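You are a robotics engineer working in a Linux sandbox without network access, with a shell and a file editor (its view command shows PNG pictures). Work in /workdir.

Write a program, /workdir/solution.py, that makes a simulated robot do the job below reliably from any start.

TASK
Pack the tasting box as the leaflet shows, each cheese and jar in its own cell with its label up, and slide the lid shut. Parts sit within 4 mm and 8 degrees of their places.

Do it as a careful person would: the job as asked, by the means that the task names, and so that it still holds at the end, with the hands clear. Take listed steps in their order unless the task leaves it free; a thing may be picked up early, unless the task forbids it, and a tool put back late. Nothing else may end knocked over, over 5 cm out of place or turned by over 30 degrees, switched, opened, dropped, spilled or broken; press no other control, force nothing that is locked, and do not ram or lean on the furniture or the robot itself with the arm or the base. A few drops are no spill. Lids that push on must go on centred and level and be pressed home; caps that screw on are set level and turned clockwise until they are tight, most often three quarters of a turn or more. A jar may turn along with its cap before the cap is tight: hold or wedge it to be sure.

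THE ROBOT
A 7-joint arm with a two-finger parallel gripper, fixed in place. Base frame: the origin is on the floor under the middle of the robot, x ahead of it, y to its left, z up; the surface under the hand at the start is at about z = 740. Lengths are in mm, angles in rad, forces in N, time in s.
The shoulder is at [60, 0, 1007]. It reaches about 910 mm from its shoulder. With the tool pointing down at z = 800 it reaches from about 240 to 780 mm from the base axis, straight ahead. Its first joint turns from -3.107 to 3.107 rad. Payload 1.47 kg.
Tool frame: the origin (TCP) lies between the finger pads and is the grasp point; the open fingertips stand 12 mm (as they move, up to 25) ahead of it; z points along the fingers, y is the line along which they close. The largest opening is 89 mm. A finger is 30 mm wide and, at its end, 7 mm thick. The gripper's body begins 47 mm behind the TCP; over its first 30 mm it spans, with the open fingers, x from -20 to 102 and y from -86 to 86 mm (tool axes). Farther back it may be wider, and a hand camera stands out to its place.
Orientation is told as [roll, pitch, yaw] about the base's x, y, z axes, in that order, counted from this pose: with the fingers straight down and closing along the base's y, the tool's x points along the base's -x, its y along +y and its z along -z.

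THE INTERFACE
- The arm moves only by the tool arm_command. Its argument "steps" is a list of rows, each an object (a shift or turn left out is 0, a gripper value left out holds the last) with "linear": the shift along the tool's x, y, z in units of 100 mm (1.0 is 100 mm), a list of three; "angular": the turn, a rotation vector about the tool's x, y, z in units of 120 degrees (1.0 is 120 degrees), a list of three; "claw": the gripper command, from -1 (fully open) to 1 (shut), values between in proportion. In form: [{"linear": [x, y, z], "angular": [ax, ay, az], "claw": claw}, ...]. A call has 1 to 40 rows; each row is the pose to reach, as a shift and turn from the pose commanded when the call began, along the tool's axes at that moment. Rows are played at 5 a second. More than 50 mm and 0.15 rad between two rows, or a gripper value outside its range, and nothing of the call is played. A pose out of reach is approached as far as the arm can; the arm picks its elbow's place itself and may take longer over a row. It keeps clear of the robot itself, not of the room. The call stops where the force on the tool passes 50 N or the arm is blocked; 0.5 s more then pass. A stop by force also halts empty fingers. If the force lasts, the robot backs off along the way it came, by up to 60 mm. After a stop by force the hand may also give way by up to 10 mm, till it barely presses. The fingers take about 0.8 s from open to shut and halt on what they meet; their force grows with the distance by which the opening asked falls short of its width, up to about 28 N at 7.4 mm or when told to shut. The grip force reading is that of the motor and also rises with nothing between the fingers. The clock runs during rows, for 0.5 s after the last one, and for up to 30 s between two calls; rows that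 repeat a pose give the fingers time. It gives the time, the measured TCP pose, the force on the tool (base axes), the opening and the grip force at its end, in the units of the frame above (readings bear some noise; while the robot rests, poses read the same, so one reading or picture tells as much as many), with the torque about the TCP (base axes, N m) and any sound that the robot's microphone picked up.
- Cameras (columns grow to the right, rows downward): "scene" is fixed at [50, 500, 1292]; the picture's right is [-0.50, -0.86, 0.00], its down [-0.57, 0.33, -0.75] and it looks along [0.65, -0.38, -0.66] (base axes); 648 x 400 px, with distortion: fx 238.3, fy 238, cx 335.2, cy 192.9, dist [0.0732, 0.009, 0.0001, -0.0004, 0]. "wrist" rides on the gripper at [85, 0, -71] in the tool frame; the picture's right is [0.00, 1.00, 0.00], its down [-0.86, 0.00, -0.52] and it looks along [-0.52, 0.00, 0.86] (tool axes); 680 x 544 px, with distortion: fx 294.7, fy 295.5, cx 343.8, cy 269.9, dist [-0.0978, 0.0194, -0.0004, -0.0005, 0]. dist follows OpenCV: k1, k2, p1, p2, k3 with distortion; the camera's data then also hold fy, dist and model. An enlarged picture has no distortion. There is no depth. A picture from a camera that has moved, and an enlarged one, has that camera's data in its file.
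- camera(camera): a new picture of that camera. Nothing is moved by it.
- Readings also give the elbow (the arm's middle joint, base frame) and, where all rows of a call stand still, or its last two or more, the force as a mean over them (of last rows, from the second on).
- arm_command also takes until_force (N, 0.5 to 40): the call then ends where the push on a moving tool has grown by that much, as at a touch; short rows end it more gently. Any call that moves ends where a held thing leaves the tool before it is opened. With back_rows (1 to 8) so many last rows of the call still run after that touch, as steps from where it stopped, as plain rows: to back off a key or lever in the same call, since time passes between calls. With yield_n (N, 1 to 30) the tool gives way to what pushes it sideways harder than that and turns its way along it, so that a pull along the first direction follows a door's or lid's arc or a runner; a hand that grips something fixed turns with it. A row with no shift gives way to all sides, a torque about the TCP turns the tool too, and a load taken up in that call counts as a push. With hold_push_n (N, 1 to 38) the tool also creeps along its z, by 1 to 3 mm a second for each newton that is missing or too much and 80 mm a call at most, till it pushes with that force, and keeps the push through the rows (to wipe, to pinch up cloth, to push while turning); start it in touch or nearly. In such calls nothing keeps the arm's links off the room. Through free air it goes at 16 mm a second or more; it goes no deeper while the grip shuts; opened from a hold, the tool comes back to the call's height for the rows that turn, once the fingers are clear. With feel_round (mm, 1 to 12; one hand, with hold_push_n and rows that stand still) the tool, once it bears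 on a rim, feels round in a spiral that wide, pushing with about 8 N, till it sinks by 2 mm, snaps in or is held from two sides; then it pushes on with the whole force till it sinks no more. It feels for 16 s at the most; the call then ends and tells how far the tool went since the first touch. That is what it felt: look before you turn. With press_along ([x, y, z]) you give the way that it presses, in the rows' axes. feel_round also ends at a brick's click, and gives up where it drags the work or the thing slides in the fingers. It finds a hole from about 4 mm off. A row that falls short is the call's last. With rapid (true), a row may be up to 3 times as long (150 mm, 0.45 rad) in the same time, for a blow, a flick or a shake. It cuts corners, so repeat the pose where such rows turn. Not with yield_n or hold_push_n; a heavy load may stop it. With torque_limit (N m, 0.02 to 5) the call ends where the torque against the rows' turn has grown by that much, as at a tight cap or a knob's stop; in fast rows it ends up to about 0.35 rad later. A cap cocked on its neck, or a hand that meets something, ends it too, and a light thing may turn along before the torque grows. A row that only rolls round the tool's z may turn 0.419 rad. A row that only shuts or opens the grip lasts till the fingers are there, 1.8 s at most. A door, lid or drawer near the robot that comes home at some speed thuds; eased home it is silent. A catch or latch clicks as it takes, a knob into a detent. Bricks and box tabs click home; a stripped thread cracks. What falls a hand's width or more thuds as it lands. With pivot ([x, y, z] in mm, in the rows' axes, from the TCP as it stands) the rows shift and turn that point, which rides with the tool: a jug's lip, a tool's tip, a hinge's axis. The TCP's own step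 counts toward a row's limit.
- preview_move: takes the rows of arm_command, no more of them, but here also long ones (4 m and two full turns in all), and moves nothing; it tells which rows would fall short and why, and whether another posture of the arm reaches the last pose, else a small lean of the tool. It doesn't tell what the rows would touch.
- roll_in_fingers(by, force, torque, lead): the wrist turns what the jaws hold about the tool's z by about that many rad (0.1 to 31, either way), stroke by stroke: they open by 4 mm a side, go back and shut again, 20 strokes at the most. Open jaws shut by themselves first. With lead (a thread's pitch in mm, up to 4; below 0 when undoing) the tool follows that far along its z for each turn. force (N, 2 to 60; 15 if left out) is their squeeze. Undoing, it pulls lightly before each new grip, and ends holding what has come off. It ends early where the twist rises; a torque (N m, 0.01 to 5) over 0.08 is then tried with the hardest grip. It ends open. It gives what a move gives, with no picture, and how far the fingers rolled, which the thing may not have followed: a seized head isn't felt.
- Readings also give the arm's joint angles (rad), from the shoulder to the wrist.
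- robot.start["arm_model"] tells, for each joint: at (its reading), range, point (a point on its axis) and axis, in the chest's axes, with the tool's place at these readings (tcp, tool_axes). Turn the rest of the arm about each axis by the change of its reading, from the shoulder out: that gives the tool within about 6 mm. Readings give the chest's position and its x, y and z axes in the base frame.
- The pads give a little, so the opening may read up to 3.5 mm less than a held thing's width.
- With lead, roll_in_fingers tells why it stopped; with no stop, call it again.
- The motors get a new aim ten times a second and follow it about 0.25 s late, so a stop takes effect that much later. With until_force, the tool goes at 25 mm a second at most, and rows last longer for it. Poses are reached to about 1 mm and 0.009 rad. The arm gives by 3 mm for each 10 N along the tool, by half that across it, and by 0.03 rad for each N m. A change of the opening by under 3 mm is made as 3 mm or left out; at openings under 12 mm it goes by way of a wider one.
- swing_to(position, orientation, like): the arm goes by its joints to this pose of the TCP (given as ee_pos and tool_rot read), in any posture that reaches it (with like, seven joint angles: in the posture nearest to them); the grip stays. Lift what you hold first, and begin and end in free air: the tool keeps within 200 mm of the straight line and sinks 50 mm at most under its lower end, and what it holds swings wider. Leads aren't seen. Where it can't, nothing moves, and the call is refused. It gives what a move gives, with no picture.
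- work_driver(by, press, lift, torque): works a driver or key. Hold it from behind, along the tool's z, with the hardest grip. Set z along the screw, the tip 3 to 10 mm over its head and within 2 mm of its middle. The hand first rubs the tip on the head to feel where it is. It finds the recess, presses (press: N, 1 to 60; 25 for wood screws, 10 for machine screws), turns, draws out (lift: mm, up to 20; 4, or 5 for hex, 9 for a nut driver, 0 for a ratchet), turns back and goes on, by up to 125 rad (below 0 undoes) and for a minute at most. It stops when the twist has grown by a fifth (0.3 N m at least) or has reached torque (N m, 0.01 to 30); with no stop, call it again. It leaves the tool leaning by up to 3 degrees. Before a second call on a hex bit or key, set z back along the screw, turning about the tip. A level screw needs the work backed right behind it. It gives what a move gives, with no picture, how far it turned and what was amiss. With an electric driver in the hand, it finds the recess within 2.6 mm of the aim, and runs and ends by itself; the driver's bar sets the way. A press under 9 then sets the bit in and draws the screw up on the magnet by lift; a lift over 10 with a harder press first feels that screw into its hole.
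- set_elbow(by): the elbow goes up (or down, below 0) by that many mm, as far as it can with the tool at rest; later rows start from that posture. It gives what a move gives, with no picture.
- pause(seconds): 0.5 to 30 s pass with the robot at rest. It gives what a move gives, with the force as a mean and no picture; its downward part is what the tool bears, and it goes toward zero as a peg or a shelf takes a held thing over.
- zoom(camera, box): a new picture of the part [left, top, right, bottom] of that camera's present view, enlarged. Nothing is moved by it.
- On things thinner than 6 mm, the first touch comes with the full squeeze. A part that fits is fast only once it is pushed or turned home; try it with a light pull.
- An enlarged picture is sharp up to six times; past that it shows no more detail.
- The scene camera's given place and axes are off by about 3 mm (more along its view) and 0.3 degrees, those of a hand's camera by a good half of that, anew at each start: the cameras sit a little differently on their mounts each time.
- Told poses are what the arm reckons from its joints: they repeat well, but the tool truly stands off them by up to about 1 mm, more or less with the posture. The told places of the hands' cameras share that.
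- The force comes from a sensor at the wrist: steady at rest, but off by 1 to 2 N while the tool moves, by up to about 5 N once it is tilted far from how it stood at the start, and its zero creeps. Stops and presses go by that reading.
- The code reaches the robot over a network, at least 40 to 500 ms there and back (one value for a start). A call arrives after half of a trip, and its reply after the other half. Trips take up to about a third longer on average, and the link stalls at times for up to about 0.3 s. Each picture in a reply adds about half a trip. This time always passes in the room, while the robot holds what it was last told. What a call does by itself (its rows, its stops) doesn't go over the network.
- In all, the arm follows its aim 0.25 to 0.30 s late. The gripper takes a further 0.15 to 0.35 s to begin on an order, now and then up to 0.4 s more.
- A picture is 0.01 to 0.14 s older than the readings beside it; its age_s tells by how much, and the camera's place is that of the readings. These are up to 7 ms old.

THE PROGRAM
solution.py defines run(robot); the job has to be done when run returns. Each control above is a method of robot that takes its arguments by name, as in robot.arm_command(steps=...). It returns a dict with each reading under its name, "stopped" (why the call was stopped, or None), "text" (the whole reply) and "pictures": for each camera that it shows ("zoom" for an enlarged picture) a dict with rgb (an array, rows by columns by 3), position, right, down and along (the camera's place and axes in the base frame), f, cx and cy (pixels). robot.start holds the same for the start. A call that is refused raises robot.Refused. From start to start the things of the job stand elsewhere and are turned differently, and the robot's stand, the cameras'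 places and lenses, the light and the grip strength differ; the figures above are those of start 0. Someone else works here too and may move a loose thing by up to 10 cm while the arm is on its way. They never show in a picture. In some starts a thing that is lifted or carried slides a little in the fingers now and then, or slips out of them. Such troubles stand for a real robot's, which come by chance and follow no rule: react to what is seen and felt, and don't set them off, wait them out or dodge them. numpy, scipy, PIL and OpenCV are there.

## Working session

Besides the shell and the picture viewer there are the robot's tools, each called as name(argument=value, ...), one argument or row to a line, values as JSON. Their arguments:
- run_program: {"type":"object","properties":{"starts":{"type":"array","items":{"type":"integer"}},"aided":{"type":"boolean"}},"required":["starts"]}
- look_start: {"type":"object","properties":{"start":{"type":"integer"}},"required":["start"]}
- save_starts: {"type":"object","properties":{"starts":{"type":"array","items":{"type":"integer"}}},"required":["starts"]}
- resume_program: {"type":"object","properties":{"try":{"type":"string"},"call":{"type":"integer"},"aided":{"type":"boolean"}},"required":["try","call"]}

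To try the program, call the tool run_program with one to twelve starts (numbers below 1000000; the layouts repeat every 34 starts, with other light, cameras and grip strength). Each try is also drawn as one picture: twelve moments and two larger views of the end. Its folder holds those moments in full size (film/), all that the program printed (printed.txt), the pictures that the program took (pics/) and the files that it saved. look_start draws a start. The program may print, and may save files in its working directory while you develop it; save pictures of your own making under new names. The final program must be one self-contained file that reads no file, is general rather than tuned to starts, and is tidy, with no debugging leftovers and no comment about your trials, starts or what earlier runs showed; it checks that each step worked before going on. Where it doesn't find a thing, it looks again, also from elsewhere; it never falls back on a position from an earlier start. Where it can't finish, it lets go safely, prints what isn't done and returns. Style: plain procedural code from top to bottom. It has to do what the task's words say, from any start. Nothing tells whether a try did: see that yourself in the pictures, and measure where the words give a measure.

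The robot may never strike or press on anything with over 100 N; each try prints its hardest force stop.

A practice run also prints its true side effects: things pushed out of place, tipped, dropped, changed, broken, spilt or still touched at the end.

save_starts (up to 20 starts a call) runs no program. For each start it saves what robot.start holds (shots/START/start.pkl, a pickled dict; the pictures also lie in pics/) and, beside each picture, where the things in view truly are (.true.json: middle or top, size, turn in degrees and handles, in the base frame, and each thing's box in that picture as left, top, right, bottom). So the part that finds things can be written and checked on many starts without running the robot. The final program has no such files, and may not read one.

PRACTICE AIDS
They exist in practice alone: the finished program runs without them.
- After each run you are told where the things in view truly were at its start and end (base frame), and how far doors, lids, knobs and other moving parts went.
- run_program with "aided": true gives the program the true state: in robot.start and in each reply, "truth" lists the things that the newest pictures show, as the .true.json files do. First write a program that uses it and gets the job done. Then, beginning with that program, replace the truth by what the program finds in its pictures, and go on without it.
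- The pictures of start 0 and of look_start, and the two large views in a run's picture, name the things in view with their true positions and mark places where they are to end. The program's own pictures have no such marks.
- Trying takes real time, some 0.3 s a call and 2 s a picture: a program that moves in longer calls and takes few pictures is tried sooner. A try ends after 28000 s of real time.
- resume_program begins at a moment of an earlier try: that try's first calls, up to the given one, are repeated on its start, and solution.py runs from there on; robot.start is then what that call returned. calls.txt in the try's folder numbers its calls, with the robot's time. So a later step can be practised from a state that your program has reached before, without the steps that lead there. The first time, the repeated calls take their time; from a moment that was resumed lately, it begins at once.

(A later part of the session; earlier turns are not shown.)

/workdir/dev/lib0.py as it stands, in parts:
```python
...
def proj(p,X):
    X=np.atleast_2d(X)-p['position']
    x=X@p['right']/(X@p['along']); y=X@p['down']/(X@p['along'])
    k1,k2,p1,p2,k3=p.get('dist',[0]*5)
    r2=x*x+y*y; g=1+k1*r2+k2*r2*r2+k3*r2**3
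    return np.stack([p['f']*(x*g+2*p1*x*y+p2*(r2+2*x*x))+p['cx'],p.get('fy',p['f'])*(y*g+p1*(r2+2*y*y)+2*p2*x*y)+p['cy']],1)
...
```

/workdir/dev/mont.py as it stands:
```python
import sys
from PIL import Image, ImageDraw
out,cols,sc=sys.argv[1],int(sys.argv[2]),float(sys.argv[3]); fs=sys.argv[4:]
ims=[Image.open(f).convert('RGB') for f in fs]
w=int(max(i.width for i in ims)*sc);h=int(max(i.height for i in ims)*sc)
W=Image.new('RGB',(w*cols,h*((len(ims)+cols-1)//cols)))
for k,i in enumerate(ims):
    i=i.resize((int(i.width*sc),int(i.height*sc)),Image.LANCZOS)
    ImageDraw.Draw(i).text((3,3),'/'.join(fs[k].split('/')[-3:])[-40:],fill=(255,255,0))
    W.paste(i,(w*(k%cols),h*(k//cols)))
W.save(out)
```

View /workdir/dev/m.png

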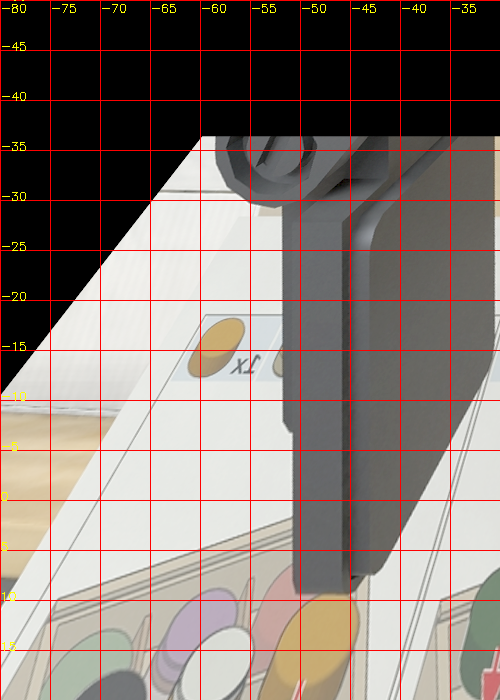

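```bash
cd /workdir
mkdir -p dev/parts; cat > dev/surv.py <<'E'
import numpy as np, cv2, pickle
from scipy.spatial.transform import Rotation as Rot
R0=np.diag([-1.,1,-1]); SH=np.array([60.,0,1007])
rig={}
def Rz(a): return Rot.from_euler('z',a).as_matrix()
def rv(w): return Rot.from_rotvec(w).as_matrix()
def wrap(a): return (a+np.pi)%(2*np.pi)-np.pi
def call(name,**kw):
    r=getattr(rig['robot'],name)(**kw)
    if 'ee_pos' in r: rig['now']=r
    return r
def pose():
    r=rig['now']; return np.array(r['ee_pos']),Rot.from_euler('xyz',r['tool_rot']).as_matrix()@R0
def split(R):
    z=-R[:,2]; ax=np.cross([0,0,1.],z); n=np.linalg.norm(ax)
    t=ax*(np.arctan2(n,z[2])/n if n>1e-9 else 0)
    M=rv(-t)@R@R0
    return t,np.arctan2(M[1,0],M[0,0])
def cyl(p,R):
    t,yaw=split(R); az=np.arctan2(p[1],p[0]-60)
    return np.array([np.hypot(p[0]-60,p[1]),az,p[2],wrap(yaw-az-np.pi),*(Rz(-az)@t)[:2]])
def uncyl(c):
    return np.array([60+c[0]*np.cos(c[1]),c[0]*np.sin(c[1]),c[2]]),Rz(c[1])@rv([c[4],c[5],0])@Rz(c[3]+np.pi)@R0
def follow(way,**kw):
    for k in range(0,len(way),40):
        p0,Ra=pose()
        r=call('arm_command',steps=[{'linear':(Ra.T@(p-p0)/100).tolist(),'angular':(Rot.from_matrix(Ra.T@R).as_rotvec()/np.radians(120)).tolist()} for p,R in way[k:k+40]],**kw)
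    return r
def travel(c1):
    c0=cyl(*pose()); j7=rig['now']['joint angles'][6]
    c0[3]+=2*np.pi*np.round((-j7-c0[3])/2/np.pi)
    c1=np.array(c1,float); d=c1-c0
    n=int(np.ceil(max(1,np.sqrt(d[0]**2+(d[1]*max(c0[0],c1[0]))**2+d[2]**2)/42,(abs(d[1]+d[3])+np.hypot(d[4],d[5])+abs(d[1])*np.hypot(*c1[4:]))/0.125)))
    way=[uncyl(c0+d*i/n) for i in range(1,n+1)]
    for k in range(0,n,20):
        r=follow(way[k:k+20]+([way[-1]] if k+20>=n else []))
    print(r['text'].split('chest')[0].replace('\n',' '), r['stopped'])
def run(robot):
    rig.update(robot=robot,now=robot.start)
    S=robot.start['pictures']['scene']
    X=S['position']+S['along']*(740-S['position'][2])/S['along'][2]
    az=np.arctan2(X[1],X[0]-60); print('aim',X,az)
    out={'views':[],'truth':list(robot.start['truth']),'start':robot.start}
    c=cyl(*pose()); c[2]=1150; c[3]+=2*np.pi*np.round((-robot.start['joint angles'][6]-c[3])/2/np.pi); travel(c)
    for d in (0.6,0,-0.6):
        travel([370,az+d,1200,0,0,-0.49])
        r=call('camera',camera='wrist'); out['truth']+=r['truth']
        out['views'].append(r['pictures']['wrist'])
    r=call('camera',camera='scene'); out['truth']+=r['truth']; out['scene']=r['pictures']['scene']
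    L=[t for t in out['truth'] if t['name']=='leaflet']
    if L:
        p=out['views'][1]; 
        best=None
        X=np.array(L[0]['centre'])+[0,0,50]; a=np.arctan2(X[1],X[0]-60)
        travel([400,a,1150,0,0,-1.1])
        r=call('camera',camera='wrist'); out['leaf']=r['pictures']['wrist']
    pickle.dump(out,open('surv.pkl','wb'))
E
cp dev/surv.py solution.py
```

```text
(no output)
```

run_program(
  starts=[6],
  aided=true,
)

```text
start 6: the program ran to its end; ended at 14 s after 9 calls; force stops 0; side effects: none; picture: runs/006_start6/film.png
truly, at the start (base frame, mm): open tasting box middle [209.0, -418.0, 773.0], turned 172.0 degrees; cross divider middle [472.0, -558.0, 761.0], turned -165.0 degrees; cross divider middle [415.0, -573.0, 761.0], turned -165.0 degrees; baby chilli cheese middle [466.0, -247.0, 760.0], turned 147.0 degrees; mini fig jam jar middle [369.0, -341.0, 762.0], turned 124.0 degrees; baby nettle cheese middle [418.0, -446.0, 760.0], turned 142.0 degrees; baby young cheese middle [268.0, -557.0, 760.0], turned -114.0 degrees; mini mustard jar middle [619.0, -418.0, 762.0], turned 157.0 degrees; baby old cheese middle [271.0, -282.0, 760.0], turned 38.0 degrees; sliding box lid middle [-42.0, -322.0, 763.0], turned -163.0 degrees
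truly, at the end (base frame, mm): open tasting box middle [209.0, -418.0, 773.0], turned 172.0 degrees; cross divider middle [472.0, -558.0, 761.0], turned -165.0 degrees; cross divider middle [415.0, -573.0, 761.0], turned -165.0 degrees; baby chilli cheese middle [466.0, -247.0, 760.0], turned 147.0 degrees; mini fig jam jar middle [369.0, -341.0, 762.0], turned 124.0 degrees; baby nettle cheese middle [418.0, -446.0, 760.0], turned 142.0 degrees; baby young cheese middle [268.0, -557.0, 760.0], turned -114.0 degrees; mini mustard jar middle [619.0, -418.0, 762.0], turned 157.0 degrees; baby old cheese middle [271.0, -282.0, 760.0], turned 38.0 degrees; sliding box lid middle [-42.0, -322.0, 763.0], turned -163.0 degrees
aim [ 476.60097468 -271.27659574  740.        ] -0.5771948139126237
clock: 1.4 ee_pos: [441.8, -136.7, 1149.8] tool_rot: [0.0, 0.0, 0.0] wrist_force: [-0.4, 0.0, -0.2] wrist_torque: [-0.01, -0.06, 0.0] gripper_width: 88.8 finger_force: 0.1 joint angles: [-0.784, -0.227, 0.368, 1.737, 0.082, 1.616, 2.723] elbow: [59.8, 26.2, 1303.0] joints allow a turn about the tool's z of: [0.349, -5.934]  None
clock: 9.0 ee_pos: [430.2, 8.4, 1200.2] tool_rot: [-0.005, 0.491, -3.126] wrist_force: [-1.7, 0.0, -0.2] wrist_torque: [0.0, -0.25, 0.0] gripper_width: 88.8 finger_force: 0.0 joint angles: [-0.051, -0.688, 0.044, 2.145, 0.047, 1.192, -0.033] elbow: [-84.9, 9.9, 1267.0] joints allow a turn about the tool's z of: [1.222, -3.84]  None
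clock: 11.4 ee_pos: [370.7, -202.7, 1200.5] tool_rot: [0.003, 0.49, 2.571] wrist_force: [-1.9, 0.2, 0.6] wrist_torque: [0.0, -0.21, 0.06] gripper_width: 88.8 finger_force: 0.1 joint angles: [-0.351, -0.691, -0.134, 2.14, -0.143, 1.203, 0.115] elbow: [-80.1, 44.2, 1266.0] joints allow a turn about the tool's z of: [3.84, -3.84]  None
clock: 13.9 ee_pos: [201.5, -341.4, 1199.2] tool_rot: [-0.002, 0.49, 1.958] wrist_force: [-1.1, -0.4, 0.5] wrist_torque: [0.1, -0.12, 0.09] gripper_width: 88.8 finger_force: 0.1 joint angles: [-0.663, -0.737, -0.293, 2.138, -0.33, 1.244, 0.283] elbow: [-75.1, 85.9, 1258.1] joints allow a turn about the tool's z of: [1.745, -3.84]  None
```

```bash
cd /workdir; python3 dev/mont.py dev/m.png 3 0.9 $(ls runs/006_start6/pics/*wrist.png | tail -3)
```

```text
(no output)
```

View /workdir/dev/m.png

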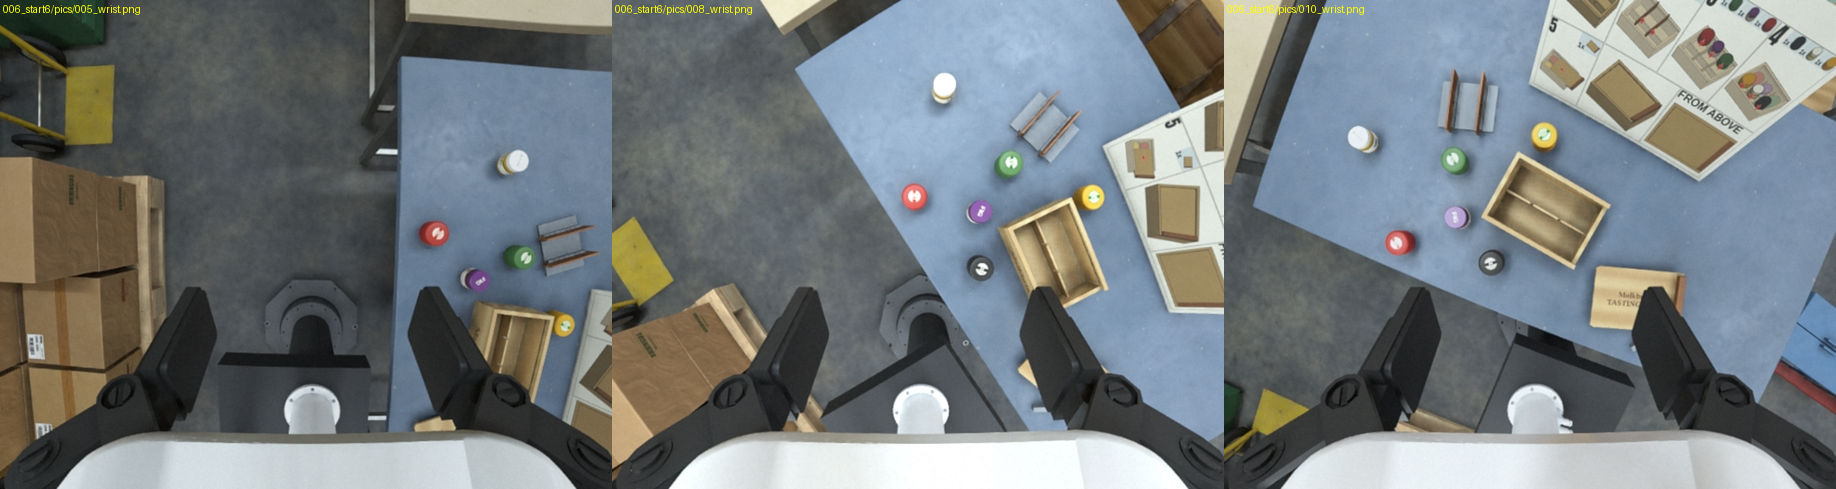

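```bash
cd /workdir; python3 - <<'E'
s=open('dev/surv.py').read()
s=s[:s.index('def run(robot)')].replace("    print(r['text'].split('chest')[0].replace('\\n',' '), r['stopped'])\n","    if r['stopped']: print('STOP',r['stopped'])\n")
s+='''def run(robot):
    rig.update(robot=robot,now=robot.start)
    A=[np.arctan2(t['centre'][1],t['centre'][0]-60) for t in robot.start['truth']]
    out={'views':[],'truth':list(robot.start['truth']),'start':robot.start}
    c=cyl(*pose()); c[2]=1150; c[3]+=2*np.pi*np.round((-robot.start['joint angles'][6]-c[3])/2/np.pi); travel(c)
    az=c[1]; ks=[k for k in range(-6,7) if min(A)-0.3<az+0.55*k<max(A)+0.3]
    for k in ks[::-1]:
        travel([370,az+0.55*k,1200,0,0,-0.49])
        r=call('camera',camera='wrist'); out['truth']+=r['truth']
        out['views'].append(r['pictures']['wrist'])
    L=[t for t in out['truth'] if t['name']=='leaflet']
    if L:
        X=np.array(L[0]['centre']); a=np.arctan2(X[1],X[0]-60); r=np.hypot(X[0]-60,X[1])
        travel([min(r-250,560),a,1170,0,0,-1.15])
        r=call('camera',camera='wrist'); out['leaf']=r['pictures']['wrist']; out['truth']+=r['truth']
    pickle.dump(out,open('surv.pkl','wb'))
'''
open('solution.py','w').write(s); open('dev/surv.py','w').write(s)
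E
```

```text
(no output)
```

run_program(
  starts=[0,1,2,3,4,5,6,7,8,9,10,11],
  aided=true,
)

```text
start 0: the program ran to its end; ended at 17 s after 10 calls; force stops 0; side effects: none; picture: runs/007_start0/film.png
truly, at the start (base frame, mm): open tasting box middle [465.0, 102.0, 773.0], turned -167.0 degrees; cross divider middle [491.0, 323.0, 761.0], turned -101.0 degrees; cross divider middle [480.0, 264.0, 761.0], turned -101.0 degrees; baby chilli cheese middle [400.0, 516.0, 760.0], turned 21.0 degrees; mini fig jam jar middle [303.0, 162.0, 762.0], turned -14.0 degrees; baby nettle cheese middle [293.0, 36.0, 760.0], turned 125.0 degrees; baby young cheese middle [288.0, 364.0, 760.0], turned -113.0 degrees; mini mustard jar middle [543.0, 440.0, 762.0], turned -76.0 degrees; baby old cheese middle [352.0, 240.0, 760.0], turned -173.0 degrees; sliding box lid middle [455.0, -87.0, 749.0], turned 172.0 degrees; divider block middle [485.0, 293.0, 748.0], turned -101.0 degrees; leaflet middle [745.0, 131.0, 873.0], turned -87.0 degrees
truly, at the end (base frame, mm): open tasting box middle [465.0, 102.0, 773.0], turned -167.0 degrees; cross divider middle [491.0, 323.0, 761.0], turned -101.0 degrees; cross divider middle [480.0, 264.0, 761.0], turned -101.0 degrees; baby chilli cheese middle [400.0, 516.0, 760.0], turned 21.0 degrees; mini fig jam jar middle [303.0, 162.0, 762.0], turned -14.0 degrees; baby nettle cheese middle [293.0, 36.0, 760.0], turned 125.0 degrees; baby young cheese middle [288.0, 364.0, 760.0], turned -113.0 degrees; mini mustard jar middle [543.0, 440.0, 762.0], turned -76.0 degrees; baby old cheese middle [352.0, 240.0, 760.0], turned -173.0 degrees; sliding box lid middle [455.0, -87.0, 749.0],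 turned 172.0 degrees; leaflet middle [745.0, 131.0, 873.0], turned -87.0 degrees

start 1: the program ran to its end; ended at 15 s after 8 calls; force stops 0; side effects: none; picture: runs/007_start1/film.png
truly, at the start (base frame, mm): open tasting box middle [700.0, 237.0, 773.0], turned 159.0 degrees; cross divider middle [539.0, 428.0, 761.0], turned -65.0 degrees; cross divider middle [564.0, 373.0, 761.0], turned -65.0 degrees; baby chilli cheese middle [387.0, 443.0, 760.0], turned -10.0 degrees; mini fig jam jar middle [244.0, 346.0, 762.0], turned 91.0 degrees; baby nettle cheese middle [362.0, 358.0, 760.0], turned -135.0 degrees; baby young cheese middle [352.0, 550.0, 760.0], turned -150.0 degrees; mini mustard jar middle [537.0, 95.0, 762.0], turned 55.0 degrees; baby old cheese middle [665.0, 33.0, 760.0], turned -177.0 degrees; sliding box lid middle [930.0, 31.0, 758.0], turned -143.0 degrees
truly, at the end (base frame, mm): open tasting box middle [700.0, 237.0, 773.0], turned 159.0 degrees; cross divider middle [539.0, 428.0, 761.0], turned -65.0 degrees; cross divider middle [564.0, 373.0, 761.0], turned -65.0 degrees; baby chilli cheese middle [387.0, 443.0, 760.0], turned -10.0 degrees; mini fig jam jar middle [244.0, 346.0, 762.0], turned 91.0 degrees; baby nettle cheese middle [362.0, 358.0, 760.0], turned -135.0 degrees; baby young cheese middle [352.0, 550.0, 760.0], turned -150.0 degrees; mini mustard jar middle [537.0, 95.0, 762.0], turned 55.0 degrees; baby old cheese middle [665.0, 33.0, 760.0], turned -177.0 degrees; sliding box lid middle [930.0, 31.0, 758.0], turned -143.0 degrees

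start 2: the program ran to its end; ended at 17 s after 9 calls; force stops 0; side effects: none; picture: runs/007_start2/film.png
truly, at the start (base frame, mm): open tasting box middle [661.0, 157.0, 773.0], turned 69.0 degrees; cross divider middle [635.0, 473.0, 761.0], turned -89.0 degrees; cross divider middle [636.0, 413.0, 761.0], turned -89.0 degrees; baby chilli cheese middle [459.0, 661.0, 760.0], turned -148.0 degrees; mini fig jam jar middle [492.0, 210.0, 762.0], turned 70.0 degrees; baby nettle cheese middle [661.0, 560.0, 760.0], turned 2.0 degrees; baby young cheese middle [512.0, 376.0, 760.0], turned -114.0 degrees; mini mustard jar middle [486.0, 541.0, 762.0], turned 0.0 degrees; baby old cheese middle [422.0, 303.0, 760.0], turned -31.0 degrees; sliding box lid middle [625.0, -217.0, 760.0], turned -130.0 degrees; lid rest middle [575.0, -138.0, 747.0], turned -67.0 degrees
truly, at the end (base frame, mm): open tasting box middle [661.0, 157.0, 773.0], turned 69.0 degrees; cross divider middle [635.0, 473.0, 761.0], turned -89.0 degrees; cross divider middle [636.0, 413.0, 761.0], turned -89.0 degrees; baby chilli cheese middle [459.0, 661.0, 760.0], turned -148.0 degrees; mini fig jam jar middle [492.0, 210.0, 762.0], turned 70.0 degrees; baby nettle cheese middle [661.0, 560.0, 760.0], turned 2.0 degrees; baby young cheese middle [512.0, 376.0, 760.0], turned -114.0 degrees; mini mustard jar middle [486.0, 541.0, 762.0], turned 0.0 degrees; baby old cheese middle [422.0, 303.0, 760.0], turned -31.0 degrees; sliding box lid middle [625.0, -217.0, 760.0], turned -130.0 degrees

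start 3: the program ran to its end; ended at 16 s after 8 calls; force stops 0; side effects: none; picture: runs/007_start3/film.png
truly, at the start (base frame, mm): open tasting box middle [602.0, 134.0, 773.0], turned -97.0 degrees; cross divider middle [543.0, 492.0, 761.0], turned -112.0 degrees; cross divider middle [520.0, 437.0, 761.0], turned -112.0 degrees; baby chilli cheese middle [417.0, 468.0, 760.0], turned 97.0 degrees; mini fig jam jar middle [464.0, 251.0, 762.0], turned -144.0 degrees; baby nettle cheese middle [405.0, 567.0, 760.0], turned 86.0 degrees; baby young cheese middle [459.0, 333.0, 760.0], turned 138.0 degrees; mini mustard jar middle [542.0, 302.0, 762.0], turned 109.0 degrees; baby old cheese middle [435.0, 159.0, 760.0], turned -62.0 degrees; sliding box lid middle [421.0, -29.0, 761.0], turned 90.0 degrees; lid rest middle [360.0, -5.0, 747.0], turned -100.0 degrees
truly, at the end (base frame, mm): open tasting box middle [602.0, 134.0, 773.0], turned -97.0 degrees; cross divider middle [543.0, 492.0, 761.0], turned -112.0 degrees; cross divider middle [520.0, 437.0, 761.0], turned -112.0 degrees; baby chilli cheese middle [417.0, 468.0, 760.0], turned 97.0 degrees; mini fig jam jar middle [464.0, 251.0, 762.0], turned -144.0 degrees; baby nettle cheese middle [405.0, 567.0, 760.0], turned 86.0 degrees; baby young cheese middle [459.0, 333.0, 760.0], turned 138.0 degrees; mini mustard jar middle [542.0, 302.0, 762.0], turned 109.0 degrees; baby old cheese middle [435.0, 159.0, 760.0], turned -62.0 degrees; sliding box lid middle [421.0, -29.0, 761.0], turned 90.0 degrees

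start 4: the program ran to its end; ended at 12 s after 7 calls; force stops 0; side effects: none; picture: runs/007_start4/film.png
truly, at the start (base frame, mm): open tasting box middle [612.0, 118.0, 773.0], turned -105.0 degrees; cross divider middle [544.0, 366.0, 761.0], turned -38.0 degrees; cross divider middle [592.0, 330.0, 761.0], turned -38.0 degrees; baby chilli cheese middle [348.0, 478.0, 760.0], turned -58.0 degrees; mini fig jam jar middle [517.0, 475.0, 762.0], turned -37.0 degrees; baby nettle cheese middle [389.0, 356.0, 760.0], turned 31.0 degrees; baby young cheese middle [331.0, 291.0, 760.0], turned 16.0 degrees; mini mustard jar middle [450.0, 50.0, 762.0], turned 53.0 degrees; baby old cheese middle [409.0, 246.0, 760.0], turned 147.0 degrees; sliding box lid middle [804.0, -64.0, 760.0], turned 13.0 degrees
truly, at the end (base frame, mm): open tasting box middle [612.0, 118.0, 773.0], turned -105.0 degrees; cross divider middle [544.0, 366.0, 761.0], turned -38.0 degrees; cross divider middle [592.0, 330.0, 761.0], turned -38.0 degrees; baby chilli cheese middle [348.0, 478.0, 760.0], turned -58.0 degrees; mini fig jam jar middle [517.0, 475.0, 762.0], turned -37.0 degrees; baby nettle cheese middle [389.0, 356.0, 760.0], turned 31.0 degrees; baby young cheese middle [331.0, 291.0, 760.0], turned 16.0 degrees; mini mustard jar middle [450.0, 50.0, 762.0], turned 53.0 degrees; baby old cheese middle [409.0, 246.0, 760.0], turned 147.0 degrees; sliding box lid middle [804.0, -64.0, 760.0], turned 13.0 degrees

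start 5: the program ran to its end; ended at 13 s after 8 calls; force stops 0; side effects: none; picture: runs/007_start5/film.png
truly, at the start (base frame, mm): open tasting box middle [462.0, 195.0, 773.0], turned 178.0 degrees; cross divider middle [560.0, 449.0, 761.0], turned -93.0 degrees; cross divider middle [557.0, 389.0, 761.0], turned -93.0 degrees; baby chilli cheese middle [577.0, 566.0, 760.0], turned 27.0 degrees; mini fig jam jar middle [296.0, 342.0, 762.0], turned 8.0 degrees; baby nettle cheese middle [406.0, 445.0, 760.0], turned -72.0 degrees; baby young cheese middle [386.0, 545.0, 760.0], turned 36.0 degrees; mini mustard jar middle [366.0, 670.0, 762.0], turned -174.0 degrees; baby old cheese middle [298.0, 226.0, 760.0], turned 38.0 degrees; sliding box lid middle [388.0, -84.0, 761.0], turned -124.0 degrees
truly, at the end (base frame, mm): open tasting box middle [462.0, 195.0, 773.0], turned 178.0 degrees; cross divider middle [560.0, 449.0, 761.0], turned -93.0 degrees; cross divider middle [557.0, 389.0, 761.0], turned -93.0 degrees; baby chilli cheese middle [577.0, 566.0, 760.0], turned 27.0 degrees; mini fig jam jar middle [296.0, 342.0, 762.0], turned 8.0 degrees; baby nettle cheese middle [406.0, 445.0, 760.0], turned -72.0 degrees; baby young cheese middle [386.0, 545.0, 760.0], turned 36.0 degrees; mini mustard jar middle [366.0, 670.0, 762.0], turned -174.0 degrees; baby old cheese middle [298.0, 226.0, 760.0], turned 38.0 degrees; sliding box lid middle [388.0, -84.0, 761.0], turned -124.0 degrees

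start 6: the program ran to its end; ended at 15 s after 10 calls; force stops 0; side effects: none; picture: runs/007_start6/film.png
truly, at the start (base frame, mm): open tasting box middle [209.0, -418.0, 773.0], turned 172.0 degrees; cross divider middle [472.0, -558.0, 761.0], turned -165.0 degrees; cross divider middle [415.0, -573.0, 761.0], turned -165.0 degrees; baby chilli cheese middle [466.0, -247.0, 760.0], turned 147.0 degrees; mini fig jam jar middle [369.0, -341.0, 762.0], turned 124.0 degrees; baby nettle cheese middle [418.0, -446.0, 760.0], turned 142.0 degrees; baby young cheese middle [268.0, -557.0, 760.0], turned -114.0 degrees; mini mustard jar middle [619.0, -418.0, 762.0], turned 157.0 degrees; baby old cheese middle [271.0, -282.0, 760.0], turned 38.0 degrees; sliding box lid middle [-42.0, -322.0, 763.0], turned -163.0 degrees
truly, at the end (base frame, mm): open tasting box middle [209.0, -418.0, 773.0], turned 172.0 degrees; cross divider middle [472.0, -558.0, 761.0], turned -165.0 degrees; cross divider middle [415.0, -573.0, 761.0], turned -165.0 degrees; baby chilli cheese middle [466.0, -247.0, 760.0], turned 147.0 degrees; mini fig jam jar middle [369.0, -341.0, 762.0], turned 124.0 degrees; baby nettle cheese middle [418.0, -446.0, 760.0], turned 142.0 degrees; baby young cheese middle [268.0, -557.0, 760.0], turned -114.0 degrees; mini mustard jar middle [619.0, -418.0, 762.0], turned 157.0 degrees; baby old cheese middle [271.0, -282.0, 760.0], turned 38.0 degrees; sliding box lid middle [-42.0, -322.0, 763.0], turned -163.0 degrees

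start 7: the program ran to its end; ended at 15 s after 8 calls; force stops 0; side effects: none; picture: runs/007_start7/film.png
truly, at the start (base frame, mm): open tasting box middle [634.0, 89.0, 773.0], turned -108.0 degrees; cross divider middle [525.0, 376.0, 761.0], turned -87.0 degrees; cross divider middle [528.0, 316.0, 761.0], turned -87.0 degrees; baby chilli cheese middle [441.0, 516.0, 760.0], turned 56.0 degrees; mini fig jam jar middle [480.0, 142.0, 762.0], turned 113.0 degrees; baby nettle cheese middle [411.0, 309.0, 760.0], turned -67.0 degrees; baby young cheese middle [679.0, 478.0, 760.0], turned 132.0 degrees; mini mustard jar middle [480.0, 645.0, 762.0], turned 98.0 degrees; baby old cheese middle [412.0, 19.0, 760.0], turned 134.0 degrees; sliding box lid middle [617.0, -170.0, 759.0], turned -178.0 degrees; divider block middle [527.0, 346.0, 748.0], turned -87.0 degrees
truly, at the end (base frame, mm): open tasting box middle [634.0, 89.0, 773.0], turned -108.0 degrees; cross divider middle [525.0, 376.0, 761.0], turned -87.0 degrees; cross divider middle [528.0, 316.0, 761.0], turned -87.0 degrees; baby chilli cheese middle [441.0, 516.0, 760.0], turned 56.0 degrees; mini fig jam jar middle [480.0, 142.0, 762.0], turned 113.0 degrees; baby nettle cheese middle [411.0, 309.0, 760.0], turned -67.0 degrees; baby young cheese middle [679.0, 478.0, 760.0], turned 132.0 degrees; mini mustard jar middle [480.0, 645.0, 762.0], turned 98.0 degrees; baby old cheese middle [412.0, 19.0, 760.0], turned 134.0 degrees; sliding box lid middle [617.0, -170.0, 759.0], turned -178.0 degrees

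start 8: the program ran to its end; ended at 16 s after 10 calls; force stops 0; side effects: none; picture: runs/007_start8/film.png
truly, at the start (base frame, mm): open tasting box middle [552.0, 215.0, 773.0], turned -100.0 degrees; cross divider middle [569.0, 481.0, 761.0], turned -108.0 degrees; cross divider middle [550.0, 424.0, 761.0], turned -108.0 degrees; baby chilli cheese middle [407.0, 278.0, 760.0], turned -9.0 degrees; mini fig jam jar middle [361.0, 453.0, 762.0], turned -58.0 degrees; baby nettle cheese middle [390.0, 633.0, 760.0], turned 101.0 degrees; baby young cheese middle [610.0, 605.0, 760.0], turned -179.0 degrees; mini mustard jar middle [501.0, 587.0, 762.0], turned -125.0 degrees; baby old cheese middle [373.0, 92.0, 760.0], turned 124.0 degrees; sliding box lid middle [449.0, -216.0, 763.0], turned 66.0 degrees; lid rest middle [438.0, -141.0, 747.0], turned -99.0 degrees
truly, at the end (base frame, mm): open tasting box middle [552.0, 215.0, 773.0], turned -100.0 degrees; cross divider middle [569.0, 481.0, 761.0], turned -108.0 degrees; cross divider middle [550.0, 424.0, 761.0], turned -108.0 degrees; baby chilli cheese middle [407.0, 278.0, 760.0], turned -9.0 degrees; mini fig jam jar middle [361.0, 453.0, 762.0], turned -58.0 degrees; baby nettle cheese middle [390.0, 633.0, 760.0], turned 101.0 degrees; baby young cheese middle [610.0, 605.0, 760.0], turned -179.0 degrees; mini mustard jar middle [501.0, 587.0, 762.0], turned -125.0 degrees; baby old cheese middle [373.0, 92.0, 760.0], turned 124.0 degrees; sliding box lid middle [449.0, -216.0, 763.0], turned 66.0 degrees

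start 9: the program ran to its end; ended at 15 s after 10 calls; force stops 0; side effects: none; picture: runs/007_start9/film.png
truly, at the start (base frame, mm): open tasting box middle [419.0, 147.0, 773.0], turned 79.0 degrees; cross divider middle [549.0, 438.0, 761.0], turned -65.0 degrees; cross divider middle [574.0, 383.0, 761.0], turned -65.0 degrees; baby chilli cheese middle [283.0, 248.0, 760.0], turned -15.0 degrees; mini fig jam jar middle [267.0, 510.0, 762.0], turned -102.0 degrees; baby nettle cheese middle [569.0, 196.0, 760.0], turned -139.0 degrees; baby young cheese middle [411.0, 582.0, 760.0], turned -148.0 degrees; mini mustard jar middle [394.0, 399.0, 762.0], turned 29.0 degrees; baby old cheese middle [313.0, 378.0, 760.0], turned 18.0 degrees; sliding box lid middle [345.0, -163.0, 759.0], turned 156.0 degrees
truly, at the end (base frame, mm): open tasting box middle [419.0, 147.0, 773.0], turned 79.0 degrees; cross divider middle [549.0, 438.0, 761.0], turned -65.0 degrees; cross divider middle [574.0, 383.0, 761.0], turned -65.0 degrees; baby chilli cheese middle [283.0, 248.0, 760.0], turned -15.0 degrees; mini fig jam jar middle [267.0, 510.0, 762.0], turned -102.0 degrees; baby nettle cheese middle [569.0, 196.0, 760.0], turned -139.0 degrees; baby young cheese middle [411.0, 582.0, 760.0], turned -148.0 degrees; mini mustard jar middle [394.0, 399.0, 762.0], turned 29.0 degrees; baby old cheese middle [313.0, 378.0, 760.0], turned 18.0 degrees; sliding box lid middle [345.0, -163.0, 759.0], turned 156.0 degrees

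start 10: the program ran to its end; ended at 25 s after 12 calls; force stops 0; side effects: none; picture: runs/007_start10/film.png
truly, at the start (base frame, mm): open tasting box middle [321.0, 140.0, 773.0], turned -111.0 degrees; cross divider middle [511.0, 468.0, 761.0], turned -125.0 degrees; cross divider middle [476.0, 419.0, 761.0], turned -125.0 degrees; baby chilli cheese middle [249.0, 538.0, 760.0], turned -146.0 degrees; mini fig jam jar middle [367.0, 331.0, 762.0], turned 3.0 degrees; baby nettle cheese middle [347.0, 417.0, 760.0], turned 70.0 degrees; baby young cheese middle [254.0, 321.0, 760.0], turned -64.0 degrees; mini mustard jar middle [419.0, 589.0, 762.0], turned -46.0 degrees; baby old cheese middle [342.0, 593.0, 760.0], turned -174.0 degrees; sliding box lid middle [378.0, -146.0, 763.0], turned 88.0 degrees; leaflet middle [627.0, 62.0, 873.0], turned -70.0 degrees; divider block middle [493.0, 444.0, 748.0], turned -125.0 degrees
truly, at the end (base frame, mm): open tasting box middle [321.0, 140.0, 773.0], turned -111.0 degrees; cross divider middle [511.0, 468.0, 761.0], turned -125.0 degrees; cross divider middle [476.0, 419.0, 761.0], turned -125.0 degrees; baby chilli cheese middle [249.0, 538.0, 760.0], turned -146.0 degrees; mini fig jam jar middle [367.0, 331.0, 762.0], turned 3.0 degrees; baby nettle cheese middle [347.0, 417.0, 760.0], turned 70.0 degrees; baby young cheese middle [254.0, 321.0, 760.0], turned -64.0 degrees; mini mustard jar middle [419.0, 589.0, 762.0], turned -46.0 degrees; baby old cheese middle [342.0, 593.0, 760.0], turned -174.0 degrees; sliding box lid middle [378.0, -146.0, 763.0], turned 88.0 degrees; leaflet middle [627.0, 62.0, 873.0], turned -70.0 degrees

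start 11: the program ran to its end; ended at 13 s after 8 calls; force stops 0; side effects: none; picture: runs/007_start11/film.png
truly, at the start (base frame, mm): open tasting box middle [655.0, 138.0, 773.0], turned 96.0 degrees; cross divider middle [611.0, 368.0, 761.0], turned -79.0 degrees; cross divider middle [622.0, 309.0, 761.0], turned -79.0 degrees; baby chilli cheese middle [513.0, 431.0, 760.0], turned -87.0 degrees; mini fig jam jar middle [482.0, 56.0, 762.0], turned -14.0 degrees; baby nettle cheese middle [385.0, 276.0, 760.0], turned -125.0 degrees; baby young cheese middle [596.0, 487.0, 760.0], turned -12.0 degrees; mini mustard jar middle [498.0, 326.0, 762.0], turned -85.0 degrees; baby old cheese middle [617.0, -63.0, 760.0], turned 43.0 degrees; sliding box lid middle [595.0, -240.0, 759.0], turned -141.0 degrees; divider block middle [617.0, 338.0, 748.0], turned -79.0 degrees
truly, at the end (base frame, mm): open tasting box middle [655.0, 138.0, 773.0], turned 96.0 degrees; cross divider middle [611.0, 368.0, 761.0], turned -79.0 degrees; cross divider middle [622.0, 309.0, 761.0], turned -79.0 degrees; baby chilli cheese middle [513.0, 431.0, 760.0], turned -87.0 degrees; mini fig jam jar middle [482.0, 56.0, 762.0], turned -14.0 degrees; baby nettle cheese middle [385.0, 276.0, 760.0], turned -125.0 degrees; baby young cheese middle [596.0, 487.0, 760.0], turned -12.0 degrees; mini mustard jar middle [498.0, 326.0, 762.0], turned -85.0 degrees; baby old cheese middle [617.0, -63.0, 760.0], turned 43.0 degrees; sliding box lid middle [595.0, -240.0, 759.0], turned -141.0 degrees
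```

```bash
cd /workdir
cat > dev/ortho.py <<'E'
import pickle,sys,glob; sys.path.insert(0,'dev')
from lib0 import *
from PIL import Image
outs=[]
for s in range(12):
    o=pickle.load(open(f'runs/007_start{s}/surv.pkl','rb'))
    v=o['views']; 
    # view with most white
    k=np.argmax([((p['rgb'][:300].min(2)>150)&(np.ptp(p['rgb'][:300].astype(int),axis=2)<25)).sum() for p in v])
    outs.append(cv2.resize(v[k]['rgb'][:360],None,fx=.72,fy=.72,interpolation=cv2.INTER_AREA))
Image.fromarray(np.vstack([np.hstack(outs[i:i+4]) for i in (0,4,8)])).save('dev/m.png')
E
python3 dev/ortho.py
```

```text
(no output)
```

View /workdir/dev/m.png

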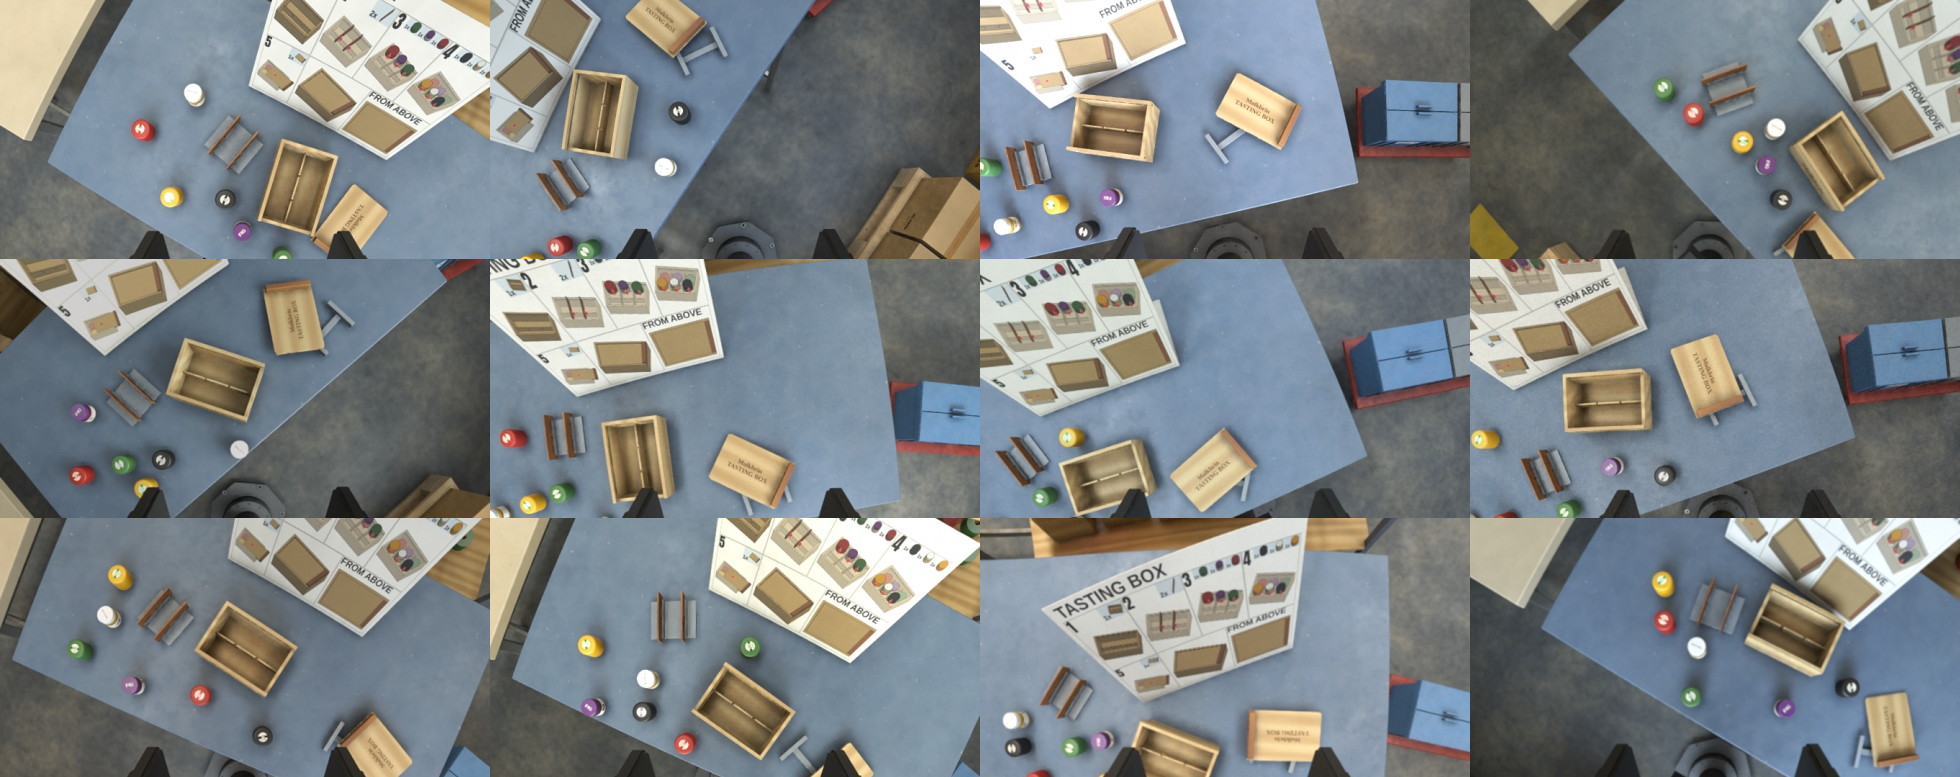

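```bash
cd /workdir; cat > dev/colstat.py <<'E'
import pickle,sys,glob; sys.path.insert(0,'dev')
from lib0 import *
from PIL import Image
def feats(rgb):
    L=np.log(rgb.astype('f4')+12)
    return np.stack([L[...,0]-L[...,1],L[...,2]-L[...,1],L.mean(-1)],-1)
rows={}
pts=[]
for s in range(12):
    o=pickle.load(open(f'runs/007_start{s}/surv.pkl','rb'))
    T={(t['name'],tuple(t['centre'])):t for t in o['truth']}.values()
    for p in o['views']:
        F=feats(p['rgb']); f=F[:310].reshape(-1,3); m=(f[:,1]-f[:,0]>0.2)&(f[:,1]-f[:,0]<0.7)&(f[:,2]>4.2)
        if m.mean()<.1: continue
        ref=np.median(f[m],0); 
        if p is o['views'][1]: print(s,ref.round(2),m.mean().round(2),np.median(F[500:530,280:400].reshape(-1,3),0).round(2))
        G=F-ref
        def add(n,X):
            uv=proj(p,X).round().astype(int); ok=(uv[:,0]>0)&(uv[:,0]<679)&(uv[:,1]>0)&(uv[:,1]<310)
            rows.setdefault(n,[]).append(G[uv[ok,1],uv[ok,0]])
        rows.setdefault('table',[]).append((f[m]-ref)[::200])
        for t in T:
            c=np.array(t['centre']); R=Rz(np.radians(t['yaw'])); n=t['name']; a=np.arange(0,6.28,.2)
            if 'baby' in n or 'mini' in n: add(n,c+np.stack([np.cos(a)*19,np.sin(a)*19,a*0+t['size'][2]/2],1))
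            if n.startswith('open'): add('box',c+(np.random.rand(100,3)*[190,130,0]-[95,65,-33])@R.T)
            if n.startswith('slid'): add('lid',c+(np.random.rand(60,3)*[150,110,0]-[80,55,5])@R.T); add('handle',c+(np.random.rand(30,3)*[6,100,0]+[84,-50,5])@R.T) if t['tilt']==0 else 0
            if n.startswith('cross'): add('div',c+(np.random.rand(30,3)*[0,110,0]+[0,-55,13])@R.T)
            if n.startswith('divider b'): add('block',c+(np.random.rand(30,3)*[10,90,0]+[-5,-45,-2])@R.T)
img=np.full((700,1400,3),255,'u1')
cols={'table':(70,110,200),'box':(200,170,90),'lid':(240,200,120),'handle':(140,60,0),'div':(255,120,0),'block':(130,130,130),'chilli':(255,0,0),'nettle':(0,160,0),'young':(230,230,0),'old':(0,0,0),'fig':(160,0,200),'mustard':(0,220,220)}
for n,v in rows.items():
    v=np.concatenate(v); print(n.ljust(20),len(v),np.percentile(v,5,0).round(2),np.median(v,0).round(2),np.percentile(v,95,0).round(2))
    c=[cols[k] for k in cols if k in n][0]
    for a,b,l in v[:3000]:
        cv2.circle(img,(int(250+a*300),int(200-b*300)),1,c,-1); cv2.circle(img,(int(1200+(b-a)*250),int(300-l*250)),1,c,-1)
Image.fromarray(img).save('dev/m.png')
E
python3 dev/colstat.py
```

```text
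0 [-0.12  0.1   5.07] 0.35 [ 0.04 -0.07  5.26]
1 [-0.14  0.13  4.86] 0.55 [-0.01 -0.03  5.27]
2 [-0.12  0.15  5.24] 0.57 [ 0.05 -0.06  5.53]
3 [-0.13  0.09  4.95] 0.29 [ 0.02 -0.08  5.45]
4 [-0.14  0.11  4.89] 0.53 [ 0.01 -0.03  5.27]
5 [-0.13  0.1   5.04] 0.43 [ 0.02 -0.07  5.43]
6 [-0.15  0.14  5.06] 0.44 [-0.01  0.01  5.37]
7 [-0.12  0.11  5.05] 0.51 [ 0.   -0.03  5.51]
8 [-0.11  0.1   4.91] 0.17 [ 0.06 -0.1   5.26]
9 [-0.13  0.09  5.04] 0.35 [ 0.04 -0.08  5.13]
11 [-0.18  0.18  4.88] 0.67 [ 0.02 -0.07  5.14]
table                15023 [-0.04 -0.02 -0.22] [ 0.  0. -0.] [0.02 0.04 0.11]
box                  2982 [ 0.24 -0.54 -0.77] [ 0.29 -0.44 -0.22] [ 0.36 -0.37  0.26]
div                  1962 [ 0.17 -0.5  -0.73] [ 0.36 -0.31 -0.2 ] [ 0.5  -0.14  0.03]
baby chilli cheese   760 [ 0.65 -0.28 -0.33] [ 0.9  -0.22 -0.18] [ 1.05 -0.11 -0.  ]
mini fig jam jar     770 [ 0.19  0.09 -0.26] [ 0.39  0.24 -0.07] [0.55 0.42 0.2 ]
baby nettle cheese   710 [-0.23 -0.6  -0.3 ] [-0.18 -0.51 -0.14] [-0.13 -0.4  -0.02]
baby young cheese    822 [ 0.13 -1.19  0.02] [ 0.27 -0.91  0.18] [ 0.36 -0.64  0.29]
mini mustard jar     872 [ 0.06 -0.16  0.04] [ 0.12 -0.12  0.53] [ 0.15 -0.05  0.66]
baby old cheese      728 [ 0.07 -0.19 -0.75] [ 0.13 -0.14 -0.59] [ 0.16 -0.06 -0.34]
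lid                  1333 [ 0.21 -0.46 -0.05] [ 0.27 -0.41  0.23] [ 0.31 -0.37  0.38]
handle               183 [ 0.39 -0.49 -0.14] [ 0.42 -0.43 -0.08] [ 0.44 -0.39 -0.02]
block                277 [ 0.07 -0.28 -0.17] [ 0.09 -0.09 -0.01] [ 0.33 -0.07  0.1 ]
```

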